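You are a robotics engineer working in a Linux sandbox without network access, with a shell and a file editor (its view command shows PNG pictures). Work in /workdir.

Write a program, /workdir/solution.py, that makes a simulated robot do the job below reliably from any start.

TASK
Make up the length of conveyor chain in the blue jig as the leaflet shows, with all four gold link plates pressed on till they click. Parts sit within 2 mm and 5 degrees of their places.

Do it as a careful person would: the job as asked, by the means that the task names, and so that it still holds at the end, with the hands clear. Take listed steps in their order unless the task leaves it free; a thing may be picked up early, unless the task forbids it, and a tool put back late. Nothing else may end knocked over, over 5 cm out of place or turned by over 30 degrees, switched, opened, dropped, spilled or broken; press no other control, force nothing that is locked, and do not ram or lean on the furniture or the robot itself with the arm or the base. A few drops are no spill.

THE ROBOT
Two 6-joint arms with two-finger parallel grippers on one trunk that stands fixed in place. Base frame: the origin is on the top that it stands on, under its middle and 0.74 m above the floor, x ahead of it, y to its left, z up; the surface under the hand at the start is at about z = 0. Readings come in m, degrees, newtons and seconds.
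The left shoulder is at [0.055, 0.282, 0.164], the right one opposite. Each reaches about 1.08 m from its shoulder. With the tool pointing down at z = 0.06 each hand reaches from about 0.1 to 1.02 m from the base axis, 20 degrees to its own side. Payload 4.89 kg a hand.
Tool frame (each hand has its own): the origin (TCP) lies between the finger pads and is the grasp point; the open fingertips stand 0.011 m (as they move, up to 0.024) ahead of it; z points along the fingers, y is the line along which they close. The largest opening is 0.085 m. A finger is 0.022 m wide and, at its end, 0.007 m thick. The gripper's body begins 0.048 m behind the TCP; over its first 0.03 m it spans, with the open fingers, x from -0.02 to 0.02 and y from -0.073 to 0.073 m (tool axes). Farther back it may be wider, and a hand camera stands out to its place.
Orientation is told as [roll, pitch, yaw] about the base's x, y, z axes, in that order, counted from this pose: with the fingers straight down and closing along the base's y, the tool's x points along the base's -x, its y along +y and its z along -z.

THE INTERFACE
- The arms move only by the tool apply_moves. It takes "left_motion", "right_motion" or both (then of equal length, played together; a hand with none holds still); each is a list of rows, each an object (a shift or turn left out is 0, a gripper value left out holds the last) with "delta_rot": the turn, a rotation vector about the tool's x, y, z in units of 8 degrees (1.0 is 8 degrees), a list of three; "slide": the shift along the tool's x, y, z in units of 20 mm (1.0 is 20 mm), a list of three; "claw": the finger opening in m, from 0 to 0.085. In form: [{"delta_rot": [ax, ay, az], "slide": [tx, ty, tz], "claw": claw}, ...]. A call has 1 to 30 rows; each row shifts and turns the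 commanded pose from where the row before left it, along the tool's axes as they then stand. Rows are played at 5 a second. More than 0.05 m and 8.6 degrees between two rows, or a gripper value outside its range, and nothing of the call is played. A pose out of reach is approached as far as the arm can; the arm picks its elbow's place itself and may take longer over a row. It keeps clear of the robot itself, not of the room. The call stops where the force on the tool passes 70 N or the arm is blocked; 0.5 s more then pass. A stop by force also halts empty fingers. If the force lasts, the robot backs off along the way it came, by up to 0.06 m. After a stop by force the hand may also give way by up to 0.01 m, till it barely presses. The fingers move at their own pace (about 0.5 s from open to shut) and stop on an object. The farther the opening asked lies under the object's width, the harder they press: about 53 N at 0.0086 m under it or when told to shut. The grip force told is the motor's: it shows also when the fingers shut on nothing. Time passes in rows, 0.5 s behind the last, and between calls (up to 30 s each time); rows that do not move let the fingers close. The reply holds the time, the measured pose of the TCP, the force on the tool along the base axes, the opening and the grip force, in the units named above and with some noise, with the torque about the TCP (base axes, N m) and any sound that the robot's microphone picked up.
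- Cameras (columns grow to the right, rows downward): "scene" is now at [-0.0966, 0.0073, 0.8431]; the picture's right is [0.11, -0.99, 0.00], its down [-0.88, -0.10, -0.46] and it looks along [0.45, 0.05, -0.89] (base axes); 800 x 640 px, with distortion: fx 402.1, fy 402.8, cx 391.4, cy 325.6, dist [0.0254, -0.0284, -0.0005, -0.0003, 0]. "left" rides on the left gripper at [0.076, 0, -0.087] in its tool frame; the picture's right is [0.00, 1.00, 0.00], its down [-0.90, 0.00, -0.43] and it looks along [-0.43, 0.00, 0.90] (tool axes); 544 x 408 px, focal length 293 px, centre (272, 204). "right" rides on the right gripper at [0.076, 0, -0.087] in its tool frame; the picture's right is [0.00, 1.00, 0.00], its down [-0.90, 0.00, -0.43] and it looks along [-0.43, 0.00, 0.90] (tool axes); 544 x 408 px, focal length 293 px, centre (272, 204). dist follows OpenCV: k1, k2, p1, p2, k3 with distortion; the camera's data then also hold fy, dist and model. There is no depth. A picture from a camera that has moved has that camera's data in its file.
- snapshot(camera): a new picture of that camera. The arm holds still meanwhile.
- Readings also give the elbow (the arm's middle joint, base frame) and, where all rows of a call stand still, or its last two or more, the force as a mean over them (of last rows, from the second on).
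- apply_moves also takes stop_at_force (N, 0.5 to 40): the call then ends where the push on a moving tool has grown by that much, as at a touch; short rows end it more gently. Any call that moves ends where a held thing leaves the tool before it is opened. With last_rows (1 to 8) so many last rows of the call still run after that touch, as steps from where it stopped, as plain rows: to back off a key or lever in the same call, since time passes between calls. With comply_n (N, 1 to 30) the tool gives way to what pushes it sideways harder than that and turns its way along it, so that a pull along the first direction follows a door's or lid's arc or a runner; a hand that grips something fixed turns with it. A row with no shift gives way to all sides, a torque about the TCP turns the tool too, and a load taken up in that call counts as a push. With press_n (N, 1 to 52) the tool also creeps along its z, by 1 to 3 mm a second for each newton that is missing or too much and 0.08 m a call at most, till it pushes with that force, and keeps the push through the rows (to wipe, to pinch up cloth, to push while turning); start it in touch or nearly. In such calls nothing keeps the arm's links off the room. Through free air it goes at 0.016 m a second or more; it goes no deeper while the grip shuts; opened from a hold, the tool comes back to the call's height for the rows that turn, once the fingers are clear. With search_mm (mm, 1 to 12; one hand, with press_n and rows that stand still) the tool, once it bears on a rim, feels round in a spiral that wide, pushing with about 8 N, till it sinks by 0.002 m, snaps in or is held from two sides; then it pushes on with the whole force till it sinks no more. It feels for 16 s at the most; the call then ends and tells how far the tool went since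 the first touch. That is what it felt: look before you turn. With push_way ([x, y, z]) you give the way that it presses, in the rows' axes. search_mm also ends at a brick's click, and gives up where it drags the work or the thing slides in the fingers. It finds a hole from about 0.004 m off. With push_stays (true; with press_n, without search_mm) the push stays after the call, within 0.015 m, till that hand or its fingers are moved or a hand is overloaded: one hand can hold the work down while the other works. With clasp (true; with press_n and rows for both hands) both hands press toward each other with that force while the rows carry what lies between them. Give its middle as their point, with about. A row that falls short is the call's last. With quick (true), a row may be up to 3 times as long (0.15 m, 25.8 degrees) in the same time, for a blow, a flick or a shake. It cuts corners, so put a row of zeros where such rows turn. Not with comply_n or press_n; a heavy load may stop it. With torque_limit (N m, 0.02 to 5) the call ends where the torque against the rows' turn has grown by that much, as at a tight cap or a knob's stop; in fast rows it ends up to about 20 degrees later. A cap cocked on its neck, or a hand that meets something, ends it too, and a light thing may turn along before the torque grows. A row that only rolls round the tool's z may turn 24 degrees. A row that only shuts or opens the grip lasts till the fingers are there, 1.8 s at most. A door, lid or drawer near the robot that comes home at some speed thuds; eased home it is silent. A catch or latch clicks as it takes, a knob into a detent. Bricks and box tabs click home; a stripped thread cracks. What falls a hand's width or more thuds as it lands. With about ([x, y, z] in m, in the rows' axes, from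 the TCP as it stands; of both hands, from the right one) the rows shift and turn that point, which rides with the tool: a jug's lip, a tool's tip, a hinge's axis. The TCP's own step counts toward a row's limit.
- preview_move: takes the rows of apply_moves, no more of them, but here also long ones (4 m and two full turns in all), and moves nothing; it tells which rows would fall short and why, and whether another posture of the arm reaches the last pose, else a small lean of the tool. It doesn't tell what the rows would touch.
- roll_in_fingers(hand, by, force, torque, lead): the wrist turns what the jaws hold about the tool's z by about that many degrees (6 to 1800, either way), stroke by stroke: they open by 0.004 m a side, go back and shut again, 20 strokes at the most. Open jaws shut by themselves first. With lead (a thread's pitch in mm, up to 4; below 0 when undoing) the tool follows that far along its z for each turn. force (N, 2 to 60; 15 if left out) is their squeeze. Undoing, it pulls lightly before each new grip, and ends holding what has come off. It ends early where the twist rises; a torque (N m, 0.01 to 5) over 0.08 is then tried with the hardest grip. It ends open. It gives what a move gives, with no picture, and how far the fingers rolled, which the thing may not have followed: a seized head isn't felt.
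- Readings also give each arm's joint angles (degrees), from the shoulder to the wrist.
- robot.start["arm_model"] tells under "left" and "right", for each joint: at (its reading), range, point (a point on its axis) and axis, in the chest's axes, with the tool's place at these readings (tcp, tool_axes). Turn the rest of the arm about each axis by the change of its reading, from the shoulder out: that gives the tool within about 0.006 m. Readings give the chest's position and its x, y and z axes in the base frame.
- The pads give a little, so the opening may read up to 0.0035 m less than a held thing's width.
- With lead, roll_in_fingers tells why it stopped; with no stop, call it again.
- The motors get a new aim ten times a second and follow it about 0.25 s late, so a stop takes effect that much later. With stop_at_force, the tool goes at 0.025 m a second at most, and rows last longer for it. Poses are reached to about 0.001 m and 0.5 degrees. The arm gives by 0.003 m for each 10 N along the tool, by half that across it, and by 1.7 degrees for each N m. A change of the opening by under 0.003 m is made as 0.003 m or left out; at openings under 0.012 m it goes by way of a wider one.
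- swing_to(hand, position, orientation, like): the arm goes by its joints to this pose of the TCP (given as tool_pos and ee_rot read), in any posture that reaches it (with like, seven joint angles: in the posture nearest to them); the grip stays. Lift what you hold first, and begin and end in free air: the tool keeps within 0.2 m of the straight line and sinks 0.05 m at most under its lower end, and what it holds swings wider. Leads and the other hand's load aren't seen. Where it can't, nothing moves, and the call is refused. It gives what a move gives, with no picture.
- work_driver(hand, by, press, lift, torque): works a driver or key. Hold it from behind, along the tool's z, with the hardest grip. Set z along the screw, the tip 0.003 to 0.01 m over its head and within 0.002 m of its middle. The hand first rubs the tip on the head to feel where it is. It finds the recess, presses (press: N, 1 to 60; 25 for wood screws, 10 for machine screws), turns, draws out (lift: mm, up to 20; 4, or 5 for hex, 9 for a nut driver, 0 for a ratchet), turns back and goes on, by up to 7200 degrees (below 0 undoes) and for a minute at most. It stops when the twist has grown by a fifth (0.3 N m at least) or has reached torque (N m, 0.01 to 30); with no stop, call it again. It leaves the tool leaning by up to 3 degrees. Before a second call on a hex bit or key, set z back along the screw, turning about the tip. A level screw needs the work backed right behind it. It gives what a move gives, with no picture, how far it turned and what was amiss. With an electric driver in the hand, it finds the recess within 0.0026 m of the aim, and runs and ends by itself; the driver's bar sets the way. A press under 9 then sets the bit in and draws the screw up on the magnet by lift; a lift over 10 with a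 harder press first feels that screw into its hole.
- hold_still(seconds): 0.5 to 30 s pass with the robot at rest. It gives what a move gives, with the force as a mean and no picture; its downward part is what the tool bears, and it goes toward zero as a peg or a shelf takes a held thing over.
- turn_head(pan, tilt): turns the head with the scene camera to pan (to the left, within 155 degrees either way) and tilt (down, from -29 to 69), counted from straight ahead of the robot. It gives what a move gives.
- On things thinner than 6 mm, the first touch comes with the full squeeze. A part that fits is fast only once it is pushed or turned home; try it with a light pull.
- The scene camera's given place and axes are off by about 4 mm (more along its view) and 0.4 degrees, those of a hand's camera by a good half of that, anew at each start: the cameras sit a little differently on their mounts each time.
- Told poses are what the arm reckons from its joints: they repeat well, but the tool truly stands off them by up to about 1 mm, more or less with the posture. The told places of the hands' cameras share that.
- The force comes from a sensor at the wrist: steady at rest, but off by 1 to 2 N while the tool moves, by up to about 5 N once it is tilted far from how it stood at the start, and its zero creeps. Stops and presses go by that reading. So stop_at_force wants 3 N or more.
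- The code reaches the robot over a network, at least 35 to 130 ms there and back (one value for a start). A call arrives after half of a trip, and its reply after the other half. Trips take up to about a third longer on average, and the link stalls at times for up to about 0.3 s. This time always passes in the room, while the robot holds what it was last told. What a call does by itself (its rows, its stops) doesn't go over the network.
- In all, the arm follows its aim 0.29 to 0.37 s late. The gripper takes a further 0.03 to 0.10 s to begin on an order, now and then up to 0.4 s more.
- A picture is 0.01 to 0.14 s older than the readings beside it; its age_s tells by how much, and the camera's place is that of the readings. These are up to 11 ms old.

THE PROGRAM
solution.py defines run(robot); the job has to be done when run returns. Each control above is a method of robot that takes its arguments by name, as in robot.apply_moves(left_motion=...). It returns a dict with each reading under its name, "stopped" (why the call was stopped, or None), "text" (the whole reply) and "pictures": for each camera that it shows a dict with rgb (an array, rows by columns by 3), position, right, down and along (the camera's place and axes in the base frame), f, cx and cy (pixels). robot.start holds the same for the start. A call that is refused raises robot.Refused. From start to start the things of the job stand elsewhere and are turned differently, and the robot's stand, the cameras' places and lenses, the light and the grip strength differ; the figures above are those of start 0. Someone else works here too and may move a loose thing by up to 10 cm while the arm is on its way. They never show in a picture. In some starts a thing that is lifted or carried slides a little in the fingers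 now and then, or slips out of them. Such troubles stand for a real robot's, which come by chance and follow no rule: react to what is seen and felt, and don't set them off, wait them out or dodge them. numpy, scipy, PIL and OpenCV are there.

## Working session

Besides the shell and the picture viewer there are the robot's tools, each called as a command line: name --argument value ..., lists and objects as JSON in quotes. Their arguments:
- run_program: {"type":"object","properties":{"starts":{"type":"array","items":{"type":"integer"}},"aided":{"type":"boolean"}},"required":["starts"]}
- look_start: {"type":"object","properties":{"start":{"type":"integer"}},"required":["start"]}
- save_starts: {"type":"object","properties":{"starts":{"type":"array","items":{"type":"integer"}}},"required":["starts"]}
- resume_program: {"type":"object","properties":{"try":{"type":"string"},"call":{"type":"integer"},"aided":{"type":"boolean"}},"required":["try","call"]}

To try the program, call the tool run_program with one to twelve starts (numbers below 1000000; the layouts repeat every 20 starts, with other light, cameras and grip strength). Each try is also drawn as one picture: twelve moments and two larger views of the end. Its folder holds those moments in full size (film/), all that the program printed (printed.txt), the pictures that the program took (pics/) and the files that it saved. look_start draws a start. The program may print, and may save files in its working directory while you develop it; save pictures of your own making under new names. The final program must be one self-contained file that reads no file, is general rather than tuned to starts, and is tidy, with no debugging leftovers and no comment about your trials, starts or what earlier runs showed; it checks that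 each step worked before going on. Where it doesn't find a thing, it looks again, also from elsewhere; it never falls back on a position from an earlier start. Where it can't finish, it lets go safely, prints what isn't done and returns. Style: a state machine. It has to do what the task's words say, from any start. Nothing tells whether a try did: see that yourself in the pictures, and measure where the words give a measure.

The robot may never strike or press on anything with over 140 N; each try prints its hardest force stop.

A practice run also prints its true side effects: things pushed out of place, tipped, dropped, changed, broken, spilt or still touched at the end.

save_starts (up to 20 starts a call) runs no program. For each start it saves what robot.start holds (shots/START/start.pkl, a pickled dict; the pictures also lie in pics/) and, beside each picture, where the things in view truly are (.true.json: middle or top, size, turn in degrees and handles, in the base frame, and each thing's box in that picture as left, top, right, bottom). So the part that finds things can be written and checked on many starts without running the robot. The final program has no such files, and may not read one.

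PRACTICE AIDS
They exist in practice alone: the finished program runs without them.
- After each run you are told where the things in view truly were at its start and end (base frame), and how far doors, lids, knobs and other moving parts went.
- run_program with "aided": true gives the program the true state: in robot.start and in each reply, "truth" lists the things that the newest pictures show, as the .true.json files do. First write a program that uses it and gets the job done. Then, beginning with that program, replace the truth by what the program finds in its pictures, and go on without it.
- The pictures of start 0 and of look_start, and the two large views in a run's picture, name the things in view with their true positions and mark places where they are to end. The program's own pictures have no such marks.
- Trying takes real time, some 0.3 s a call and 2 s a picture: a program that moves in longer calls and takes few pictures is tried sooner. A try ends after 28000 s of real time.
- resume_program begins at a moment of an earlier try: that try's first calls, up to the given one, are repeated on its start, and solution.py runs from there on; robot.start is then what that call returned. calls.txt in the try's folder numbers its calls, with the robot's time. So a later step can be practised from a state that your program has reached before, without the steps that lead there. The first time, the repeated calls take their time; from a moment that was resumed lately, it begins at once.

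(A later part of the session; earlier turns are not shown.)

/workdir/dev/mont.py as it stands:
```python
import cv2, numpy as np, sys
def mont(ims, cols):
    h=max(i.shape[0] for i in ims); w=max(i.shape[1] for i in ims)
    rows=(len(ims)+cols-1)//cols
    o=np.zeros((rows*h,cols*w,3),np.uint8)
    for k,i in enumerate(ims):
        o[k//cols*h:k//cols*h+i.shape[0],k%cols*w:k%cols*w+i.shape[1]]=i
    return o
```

View /workdir/dev/m0.png

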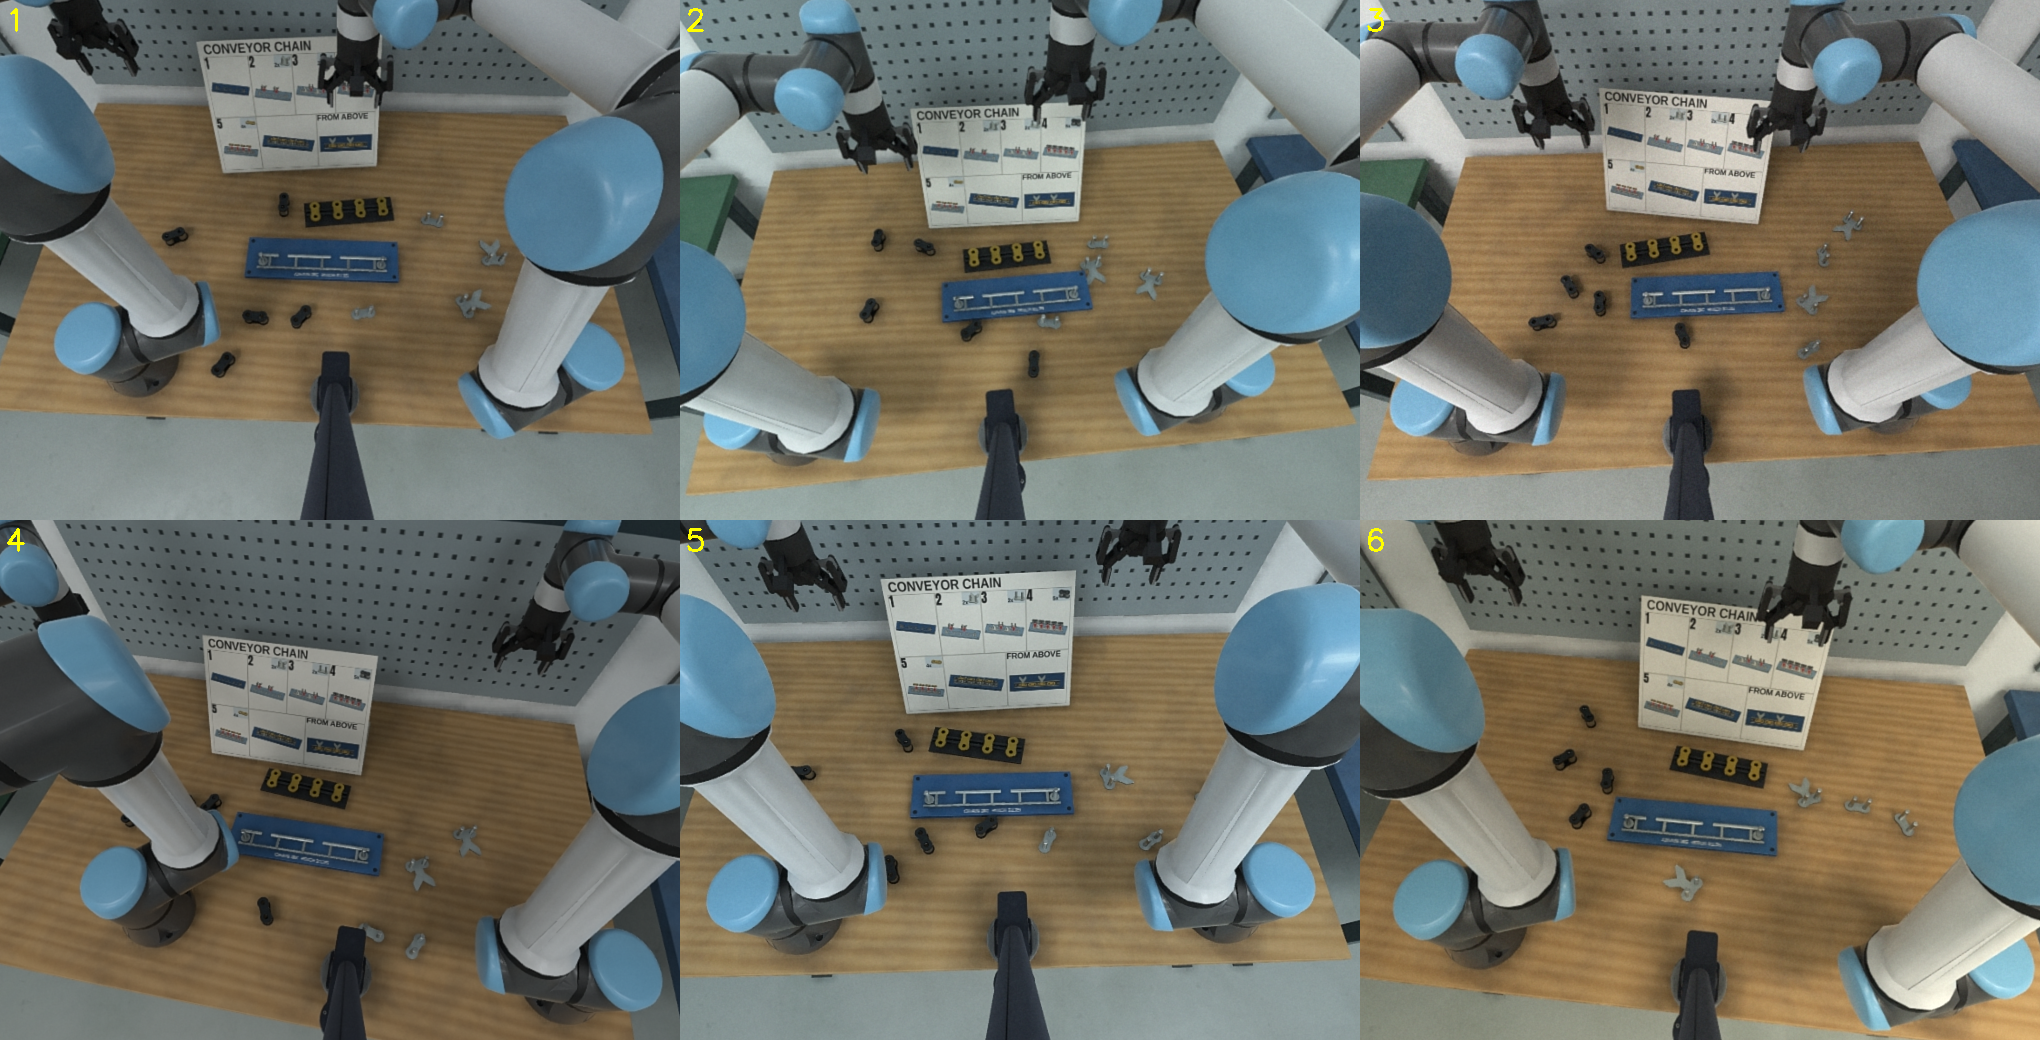

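```bash
cd /workdir; cat > dev/base.py <<'E'
import numpy as np, cv2, pickle
from scipy.spatial.transform import Rotation as Rot
R0=np.diag([-1.,1.,-1.])
def rot_of(rpy): return Rot.from_euler('xyz',rpy,degrees=True).as_matrix()@R0
class Bot:
    def __init__(s,robot):
        s.r=robot; s.last=robot.start; s.n=0
    def pose(s,h): return np.array(s.last[h+'_tool_pos']),rot_of(s.last[h+'_ee_rot'])
    def rows(s,h,p,R,step=0.045,turn=8.0,claw=None):
        p0,Ra=s.pose(h)
        rv=Rot.from_matrix(Ra.T@R).as_rotvec()
        n=int(max(1,np.ceil(np.linalg.norm(p-p0)/step),np.ceil(np.degrees(np.linalg.norm(rv))/turn)))
        out=[];Rc=Ra
        for i in range(n):
            row={'slide':list(Rc.T@(p-p0)/n/0.02),'delta_rot':list(np.degrees(rv)/n/8)}
            if claw is not None: row['claw']=claw
            out.append(row); Rc=Rc@Rot.from_rotvec(rv/n).as_matrix()
        return out
    def go(s,h,p,rpy,step=0.045,claw=None,**kw):
        R=rot_of(rpy) if np.ndim(rpy)==1 else rpy
        rows=s.rows(h,np.array(p,float),R,step=step,claw=claw)
        for i in range(0,len(rows),30):
            s.last=s.r.apply_moves(**{h+'_motion':rows[i:i+30]},**kw)
        s.tell(h,p)
        return s.last
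    def tell(s,h,p=None):
        l=s.last
        print('t',l['time'],h,'want',None if p is None else np.round(p,4),'at',l[h+'_tool_pos'],l[h+'_ee_rot'],'F',l[h+'_force'],'w',l[h+'_grip_width'],l[h+'_gripper_force'],'stop',l['stopped'],list(l['pictures']), l[h+'_joint angles'])
    def snap(s,c,name):
        r=s.r.snapshot(camera=c)
        pickle.dump(r,open(f'{name}.pkl','wb'))
        return r
E
cat dev/base.py > solution.py; cat >> solution.py <<'E'
def run(robot):
    b=Bot(robot)
    print([m for m in dir(robot) if not m.startswith('_')])
    b.go('right',[0.45,-0.1,0.33],[0,0,0])
    print(b.last['text']); print(b.last.keys())
    b.go('left',[0.45,0.40,0.35],[0,0,0])
    for i,(y,z) in enumerate([(-0.17,0.16),(-0.07,0.16),(0.03,0.16),(0.03,0.08),(-0.07,0.08),(-0.17,0.08)]):
        b.go('right',[0.53,y,z+0.05],[0,-45,0])
        r=b.snap('right',f'leaf{i}')
    print(r['text']); print(r.keys())
    b.go('right',[0.40,-0.07,0.2],[0,0,0])
    for i,y in enumerate([-0.07,0.04,0.15]):
        b.go('right',[0.31,y,0.08],[0,0,0])
        b.snap('right',f'jig{i}')
    for i,y in enumerate([0.15,0.04,-0.07]):
        b.go('right',[0.30,y,0.08],[0,25,0])
        b.snap('right',f'jigv{i}')
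    b.go('right',[0.433,-0.18,0.12],[0,0,0])
    b.go('right',[0.433,-0.18,0.07],[0,0,0]); b.snap('right','car0')
    b.go('right',[0.433,-0.18,0.07],[0,0,-60]); b.snap('right','car1')
    b.go('right',[0.433,-0.18,0.07],[0,0,45]); b.snap('right','car2')
    b.go('right',[0.433,-0.18,0.15],[0,0,0])
    b.go('right',[0.487,0.0,0.15],[0,0,0])
    b.go('right',[0.487,0.0,0.05],[0,0,0]); b.snap('right','pl0')
    b.go('right',[0.45,0.0,0.05],[0,-20,0]); b.snap('right','pl1')
    b.go('right',[0.45,-0.2,0.2],[0,0,0])
    b.go('left',[0.347,0.426,0.06],[0,0,0]); b.snap('left','rol0')
    b.go('left',[0.347,0.426,0.06],[0,0,-50]); b.snap('left','rol1')
    b.go('left',[0.347,0.426,0.2],[0,0,0])
E
```

```text
(no output)
```

run_program --starts '[0]' --aided true

```text
start 0: the program ran to its end; ended at 47 s after 46 calls; force stops 0; side effects: none; picture: runs/002_start0/film.png
truly, at the start (base frame, m): roller link middle [0.195, 0.066, 0.014], turned 16.0 degrees; roller link middle [0.217, 0.149, 0.014], turned -173.0 degrees; roller link middle [0.615, 0.288, 0.014], turned 36.0 degrees; roller link middle [0.253, 0.268, 0.014], turned -24.0 degrees; roller link middle [0.347, 0.426, 0.014], turned 41.0 degrees; carrier link middle [0.433, -0.18, 0.02], turned -48.0 degrees; pin link middle [0.118, -0.201, 0.02], turned 69.0 degrees; carrier link middle [0.259, -0.345, 0.02], turned 175.0 degrees; pin link middle [0.185, -0.052, 0.02], turned -65.0 degrees; link plate middle [0.491, 0.15, 0.016], turned -3.0 degrees; link plate middle [0.489, 0.092, 0.016], turned -3.0 degrees; link plate middle [0.486, 0.034, 0.016], turned -3.0 degrees; link plate middle [0.483, -0.024, 0.016], turned -3.0 degrees; leaflet middle [0.677, -0.07, 0.133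], turned -92.0 degrees; plate rest middle [0.487, 0.063, 0.007], turned -93.0 degrees
truly, at the end (base frame, m): roller link middle [0.195, 0.066, 0.014], turned 16.0 degrees; roller link middle [0.201, 0.206, 0.014], turned -171.0 degrees; roller link middle [0.615, 0.288, 0.014], turned 36.0 degrees; roller link middle [0.253, 0.268, 0.014], turned -24.0 degrees; roller link middle [0.347, 0.426, 0.014], turned 41.0 degrees; carrier link middle [0.433, -0.18, 0.02], turned -48.0 degrees; pin link middle [0.118, -0.201, 0.02], turned 69.0 degrees; carrier link middle [0.259, -0.345, 0.02], turned 175.0 degrees; pin link middle [0.185, -0.052, 0.02], turned -65.0 degrees; link plate middle [0.491, 0.15, 0.016], turned -3.0 degrees; link plate middle [0.489, 0.092, 0.016], turned -3.0 degrees; link plate middle [0.486, 0.034, 0.016], turned -3.0 degrees; link plate middle [0.483, -0.024, 0.016], turned -3.0 degrees; leaflet middle [0.677, -0.07, 0.133], turned -92.0 degrees; plate rest middle [0.487, 0.063, 0.007], turned -93.0 degrees
-2.0] w 0.085 0.1 stop None [] [47.2, 30.8, 0.0, 89.8, 103.2, 71.7, 44.3]
t 21.5 right want [0.3  0.04 0.08] at [0.299, 0.0401, 0.0803] [-0.1, 24.9, -0.1] F [0.6, -0.6, -1.4] w 0.085 0.0 stop None [] [39.9, 20.0, 0.0, 105.9, 106.3, 74.3, 37.3]
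t 22.9 right want [ 0.3  -0.07  0.08] at [0.3002, -0.0697, 0.0803] [0.0, 24.9, -0.1] F [1.1, -0.6, -1.2] w 0.085 0.1 stop None [] [29.8, 9.8, 0.0, 119.0, 106.9, 77.9, 27.5]
t 24.6 right want [ 0.433 -0.18   0.12 ] at [0.4339, -0.18, 0.1194] [-0.2, 0.4, -0.1] F [-0.6, -0.3, -0.9] w 0.085 0.1 stop None [] [15.2, 0.8, 0.0, 124.5, 124.8, 90.1, 15.3]
t 25.6 right want [ 0.433 -0.18   0.07 ] at [0.4317, -0.1798, 0.0698] [0.2, -0.1, -0.1] F [0.0, -0.2, -0.2] w 0.085 0.0 stop None [] [15.1, 5.7, 0.0, 128.9, 134.7, 89.8, 15.2]
t 28.1 right want [ 0.433 -0.18   0.07 ] at [0.4341, -0.18, 0.0702] [0.2, -0.1, -59.7] F [-0.1, 0.4, -0.4] w 0.085 0.1 stop None [] [15.2, 5.9, 0.0, 128.6, 134.7, 90.1, 74.9]
t 31.7 right want [ 0.433 -0.18   0.07 ] at [0.4326, -0.1798, 0.0699] [0.0, 0.1, 45.1] F [-0.4, 0.6, 0.3] w 0.085 0.0 stop None [] [15.2, 5.8, 0.0, 128.7, 134.5, 90.0, -29.9]
t 33.7 right want [ 0.433 -0.18   0.15 ] at [0.4333, -0.1802, 0.1508] [0.1, 0.1, -0.3] F [0.5, 0.0, -0.7] w 0.085 0.1 stop None [] [15.1, -2.3, 0.0, 122.2, 119.8, 89.9, 15.3]
t 35.4 right want [0.487 0.    0.15 ] at [0.4868, 0.001, 0.1489] [-0.1, 0.3, -0.1] F [-0.6, -0.6, 0.1] w 0.085 0.1 stop None [] [31.7, 18.5, 0.0, 98.1, 116.3, 90.0, 31.8]
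t 36.6 right want [0.487 0.    0.05 ] at [0.4877, -0.0009, 0.0506] [-0.1, -0.2, 0.3] F [0.3, -0.1, -0.1] w 0.085 0.0 stop None [] [31.6, 25.8, 0.0, 104.7, 130.6, 90.2, 31.2]
t 38.0 right want [0.45 0.   0.05] at [0.4495, -0.0002, 0.0498] [0.3, -20.1, -0.2] F [-1.3, 0.2, 0.8] w 0.085 0.1 stop None [] [38.8, 22.4, 0.0, 119.2, 157.7, 102.2, 37.2]
t 40.1 right want [ 0.45 -0.2   0.2 ] at [0.4497, -0.1991, 0.2] [0.1, 0.0, 0.3] F [-0.9, 0.3, -0.4] w 0.085 0.1 stop None [] [12.1, -4.9, 0.0, 116.7, 111.7, 89.9, 11.8]
t 42.2 left want [0.347 0.426 0.06 ] at [0.3473, 0.4267, 0.0594] [-0.1, 0.1, 0.0] F [0.3, 0.1, -0.4] w 0.085 0.1 stop None [] [-29.1, -18.3, 0.0, 151.0, 132.7, 90.0, -29.2]
t 44.4 left want [0.347 0.426 0.06 ] at [0.3476, 0.4255, 0.0599] [0.4, 0.1, -49.9] F [0.0, 0.4, -0.3] w 0.085 0.0 stop None [] [-28.7, -18.5, 0.0, 151.2, 133.1, 90.2, -78.6]
t 46.6 left want [0.347 0.426 0.2  ] at [0.3464, 0.4261, 0.2002] [0.0, 0.1, -0.3] F [-0.3, 0.4, -0.8] w 0.085 0.0 stop None [] [-29.1, -32.8, 0.0, 134.4, 101.5, 90.0, -29.4]
```

```bash
cd /workdir; ls runs/002_start0 runs/002_start0/pics | head -80; head -c 6000 runs/002_start0/printed.txt; head -30 runs/002_start0/calls.txt
```

```text
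runs/002_start0:
calls.txt
car0.pkl
car1.pkl
car2.pkl
film
film.png
jig0.pkl
jig1.pkl
jig2.pkl
jigv0.pkl
jigv1.pkl
jigv2.pkl
leaf0.pkl
leaf1.pkl
leaf2.pkl
leaf3.pkl
leaf4.pkl
leaf5.pkl
pics
pl0.pkl
pl1.pkl
printed.txt
rol0.pkl
rol1.pkl
solution.py

runs/002_start0/pics:
000_left.json
000_left.png
000_right.json
000_right.png
000_scene.json
000_scene.png
004_right.json
004_right.png
007_right.json
007_right.png
009_right.json
009_right.png
011_right.json
011_right.png
013_right.json
013_right.png
016_right.json
016_right.png
019_right.json
019_right.png
022_right.json
022_right.png
024_right.json
024_right.png
026_right.json
026_right.png
028_right.json
028_right.png
031_right.json
031_right.png
034_right.json
034_right.png
037_right.json
037_right.png
039_right.json
039_right.png
044_right.json
044_right.png
046_right.json
046_right.png
050_left.json
050_left.png
052_left.json
052_left.png
['Refused', 'start']
t 1.5 right want [ 0.45 -0.1   0.33] at [0.4497, -0.1002, 0.33] [0.0, -0.2, 0.0] F [-0.4, 0.1, 0.6] w 0.085 0.1 stop None [] [24.0, -0.9, 0.0, 93.4, 92.8, 90.1, 24.0]
time: 1.5
left_tool_pos: [0.4914, 0.2703, 0.3542]
left_ee_rot: [0.0, 0.1, 0.0]
left_force: [0.3, 0.3, 0.0]
left_moment: [-0.04, 0.04, -0.01]
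left_grip_width: 0.085
left_gripper_force: 0.0
left_joint angles: [2.1, -7.4, 0.0, 95.8, 88.3, 90.0, 2.1]
left_elbow: [0.005, 0.4149, 0.585]
right_tool_pos: [0.4497, -0.1002, 0.33]
right_ee_rot: [0.0, -0.2, 0.0]
right_force: [-0.4, 0.1, 0.6]
right_moment: [-0.02, -0.08, -0.01]
right_grip_width: 0.085
right_gripper_force: 0.1
right_joint angles: [24.0, -0.9, 0.0, 93.4, 92.8, 90.1, 24.0]
right_elbow: [0.0511, -0.4161, 0.5889]
right joints allow a turn about the tool's z of: [150.0, -200.0]
chest position: [-0.0, 0.0, 0.1639]
chest axes: [[1.0, -0.0001, 0.0], [0.0001, 1.0, 0.0], [0.0, 0.0, 1.0]]
head pan, tilt: [6.6, 62.9]
dict_keys(['stopped', 'text', 'time', 'left_tool_pos', 'left_ee_rot', 'left_force', 'left_moment', 'left_grip_width', 'left_gripper_force', 'left_joint angles', 'left_elbow', 'right_tool_pos', 'right_ee_rot', 'right_force', 'right_moment', 'right_grip_width', 'right_gripper_force', 'right_joint angles', 'right_elbow', "right joints allow a turn about the tool's z of", 'chest position', 'chest axes', 'head pan, tilt', 'truth', 'pictures'])
t 3.0 left want [0.45 0.4  0.35] at [0.4503, 0.3997, 0.3504] [-0.2, 0.0, 0.0] F [-0.4, -0.1, 0.1] w 0.085 0.2 stop None [] [-17.2, -17.0, 0.0, 103.8, 86.7, 89.8, -17.2]
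t 4.9 right want [ 0.53 -0.17  0.21] at [0.5304, -0.17, 0.2102] [0.0, -44.7, 0.3] F [-1.9, 1.6, 2.6] w 0.085 0.1 stop None [] [19.6, 1.8, 0.0, 132.7, 177.6, 103.4, 14.0]
t 6.3 right want [ 0.53 -0.07  0.21] at [0.5303, -0.0697, 0.2098] [-0.1, -45.2, -0.2] F [-1.3, 1.3, 2.9] w 0.085 0.1 stop None [] [32.8, 10.4, 0.0, 122.3, 172.9, 112.9, 24.6]
t 7.7 right want [0.53 0.03 0.21] at [0.5291, 0.0302, 0.21] [-0.1, -45.2, -0.3] F [-1.5, 1.3, 2.7] w 0.085 0.0 stop None [] [42.3, 18.9, 0.0, 109.8, 165.2, 118.8, 32.9]
t 9.1 right want [0.53 0.03 0.13] at [0.5305, 0.0298, 0.1297] [0.0, -44.9, 0.3] F [-2.2, 1.0, 2.5] w 0.085 0.1 stop None [] [41.9, 26.9, 0.0, 113.4, 176.9, 118.0, 32.2]
t 10.5 right want [ 0.53 -0.07  0.13] at [0.5304, -0.0707, 0.1304] [0.4, -45.0, -0.2] F [-2.2, 1.4, 2.9] w 0.085 0.1 stop None [] [32.4, 20.0, 0.0, 126.3, 186.6, 112.0, 24.2]
t 11.9 right want [ 0.53 -0.17  0.13] at [0.5296, -0.1704, 0.1297] [-0.1, -45.0, 0.4] F [-1.7, 1.7, 2.6] w 0.085 0.1 stop None [] [19.7, 14.2, 0.0, 137.1, 194.7, 103.7, 13.9]
taken
dict_keys(['stopped', 'text', 'taken', 'truth', 'pictures'])
t 14.0 right want [ 0.4  -0.07  0.2 ] at [0.4001, -0.0684, 0.2005] [-0.2, -0.1, -0.4] F [1.0, -0.1, -0.3] w 0.085 0.0 stop None [] [30.2, 1.0, 0.0, 110.9, 111.9, 90.2, 30.6]
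t 15.5 right want [ 0.31 -0.07  0.08] at [0.3107, -0.07, 0.0798] [0.1, 0.1, 0.0] F [-0.2, 0.0, 0.0] w 0.085 0.1 stop None [] [36.2, 2.9, 0.0, 129.9, 132.8, 89.8, 36.2]
t 16.9 right want [0.31 0.04 0.08] at [0.3093, 0.0407, 0.0793] [-0.1, 0.2, 0.0] F [-0.2, 0.2, -0.6] w 0.085 0.1 stop None [] [46.7, 14.7, 0.0, 115.5, 130.0, 89.9, 46.7]
t 18.5 right want [0.31 0.15 0.08] at [0.3097, 0.1498, 0.081] [0.1, -0.3, 0.0] F [-0.2, -0.4, -0.5] w 0.085 0.1 stop None [] [54.0, 25.8, 0.0, 99.0, 125.1, 90.2, 54.0]
t 20.1 right want [0.3  0.15 0.08] at [0.3012, 0.1493, 0.0804] [0.3, 25.0, 0.2] F [1.4, -0.5, -2.0] w 0.085 0.1 stop None [] [47.2, 30.8, 0.0, 89.8, 103.2, 71.7, 44.3]
t 21.5 right want [0.3  0.04 0.08] at [0.299, 0.0401, 0.0803] [-0.1, 24.9, -0.1] F [0.6, -0.6, -1.4] w 0.085 0.0 stop None [] [39.9, 20.0, 0.0, 105.9, 106.3, 74.3, 37.3]
t 22.9 right want [ 0.3  -0.07  0.08] at [0.3002, -0.0697, 0.0803] [0.0, 24.9, -0.1] F [1.1, -0.6, -1.2] w 0.085 0.1 stop None [] [29.8, 9.8, 0.0, 119.0, 106.9, 77.9, 27.5]
t 24.6 right want [ 0.433 -0.18   0.12 ] at [0.4339, -0.18, 0.1194] [-0.2, 0.4, -0.1] F [-0.6, -0.3, -0.9] w 0.085 0.1 stop None [] [15.2, 0.8, 0.0, 124.5, 124.8, 90.1, 15.3]
t 25.6 right want [ 0.433 -0.18   0.07 ] at [0.4317, -0.1798, 0.0698] [0.2, -0.1, -0.1] F [0.0, -0.2, -0.2] w 0.085 0.0 stop None [] [15.1, 5.7, 0.0, 128.9, 134.7, 89.8, 15.2]
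t 28.1 right want [ 0.433 -0.18   0.07 ] at [0.4341, -0.18, 0.0702] [0.2, -0.1, -59.7] F [-0.1, 0.4, -0.4] w 0.085 0.1 stop None [] [15.2, 5.9, 0.0, 128.6, 134.7, 90.1, 74.9]
t 31.7 right want [ 0.433 -0.18   0.07 ] at [0.4326, -0.1798, 0.0699] [0.0, 0.1, 45.1] F [-0.4, 0.6, 0.3] w 0.085 0.0 stop None [] [15.2, 5.8, 0.0, 128.7, 134.5, 90.0, -29.9]
t 33.7 right want [ 0.433 -0.18   0.15 ] at [0.4333, -0.1802, 0.1508] [0.1, 0.1, -0.3] F [0.5, 0.0, -0.7] w 0.085 0.1 stop None [] [15.1, -2.3, 0.0, 122.2, 119.8, 89.9, 15.3]
t 35.4 right want [0.487 0.    0.15 ] at [0.4868, 0.001, 0.1489] [-0.1, 0.3, -0.1] F [-0.6, -0.6, 0.1] w 0.085 0.1 stop None [] [31.7, 18.5, 0.0, 98.1, 116.3, 90.0, 31.8]
t 36.6 right want [0.487 0.    0.05 ] at [0.4877, -0.0009, 0.0506] [-0.1, -0.2, 0.3] F [0.3, -0.1, -0.1] w 0.085 0.0 stop None [] [31.6, 25.8, 0.0, 104.7, 130.6, 90.2, 31.2]
t 38.0 right want [0.45 0.   0.05] at [0.4495, -0.0002, 0.0498] [0.3, -20.1, -0.2] F [-1.3, 0.2, 0.8] w 0.085 0.1 stop None [] [38.8, 22.4, 0.0, 119.2, 157.7, 102.2, 37.2]
t 40.1 right want [ 0.45 -0.2   0.2 ] at [0.4497, -0.1991, 0.2] [0.1, 0.0, 0.3] F [-0.9, 0.3, -0.4] w 0.085 0.1 stop None [] [12.1, -4.9, 0.0, 116.7, 111.7, 89.9, 11.8]
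t 42.2 left want [0.347 0.426 0.06 ] at [0.3473, 0.4267, 0.0594] [-0.1, 0.1, 0.0] F [0.3, 0.1, -0.4] w 0.085 0.1 stop None [] [-29.1, -18.3, 0.0, 151.0, 132.7, 90.0, -29.2]
t 44.4 left want [0.347 0.426 0.06 ] at [0.3476, 0.4255, 0.0599] [0.4, 0.1, -49.9] F [0.0, 0.4, -0.3] w 0.085 0.0 stop None [] [-28.7, -18.5, 0.0, 151.2, 133.1, 90.2, -78.6]
t 46.6 left want [0.347 0.426 0.2  ] at [0.3464, 0.4261, 0.2002] [0.0, 0.1, -0.3] F [-0.3, 0.4, -0.8] w 0.085 0.0 stop None [] [-29.1, -32.8, 0.0, 134.4, 101.5, 90.0, -29.4]
1 1.5 s apply_moves
2 3.0 s apply_moves
3 4.9 s apply_moves
4 5.0 s snapshot
5 6.3 s apply_moves
6 6.4 s snapshot
7 7.7 s apply_moves
8 7.8 s snapshot
9 9.1 s apply_moves
10 9.2 s snapshot
11 10.5 s apply_moves
12 10.6 s snapshot
13 11.9 s apply_moves
14 12.0 s snapshot
15 14.0 s apply_moves
16 15.5 s apply_moves
17 15.6 s snapshot
18 16.9 s apply_moves
19 17.0 s snapshot
20 18.5 s apply_moves
21 18.6 s snapshot
22 20.1 s apply_moves
23 20.2 s snapshot
24 21.5 s apply_moves
25 21.6 s snapshot
26 22.9 s apply_moves
27 23.1 s snapshot
28 24.6 s apply_moves
29 25.6 s apply_moves
30 25.8 s snapshot
```

View /workdir/runs/002_start0/film.png

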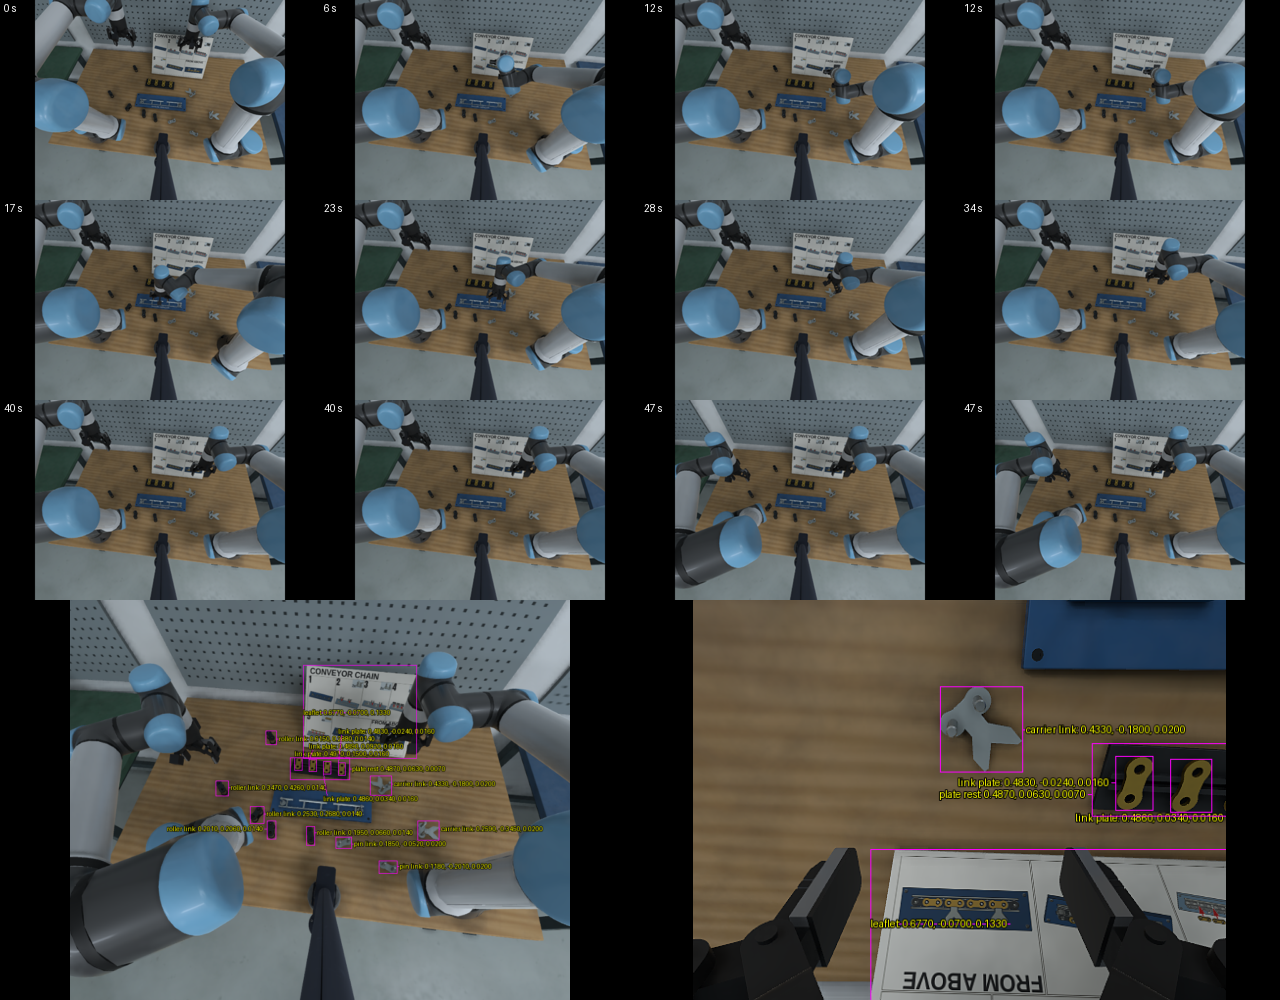

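```bash
cd /workdir; cat > dev/show.py <<'E'
import sys,pickle,cv2,numpy as np
sys.path.insert(0,'/workdir/dev')
from mont import mont
def load(f):
    r=pickle.load(open(f,'rb')); return list(r['pictures'].values())[0]
if __name__=='__main__':
    out,cols,sc=sys.argv[1],int(sys.argv[2]),float(sys.argv[3])
    ims=[]
    for f in sys.argv[4:]:
        im=load(f)['rgb'][...,::-1] if f.endswith('pkl') else cv2.imread(f)
        if im.shape[0]==408: im=im[::-1,::-1]
        im=cv2.resize(np.ascontiguousarray(im),None,fx=sc,fy=sc,interpolation=cv2.INTER_CUBIC)
        cv2.putText(im,f.split('/')[-1],(5,15),0,0.5,(0,255,255),1)
        ims.append(im)
    cv2.imwrite(out,mont(ims,cols))
E
R=runs/002_start0; python3 dev/show.py dev/a.png 3 1.2 $R/leaf{2,1,0,3,4,5}.pkl; python3 dev/show.py dev/b.png 3 1.2 $R/jig{2,1,0,v0,v1,v2}.pkl;  python3 dev/show.py dev/c.png 3 1.2 $R/{car0,car1,car2,pl0,pl1,rol0,rol1}.pkl
```

```text
(no output)
```

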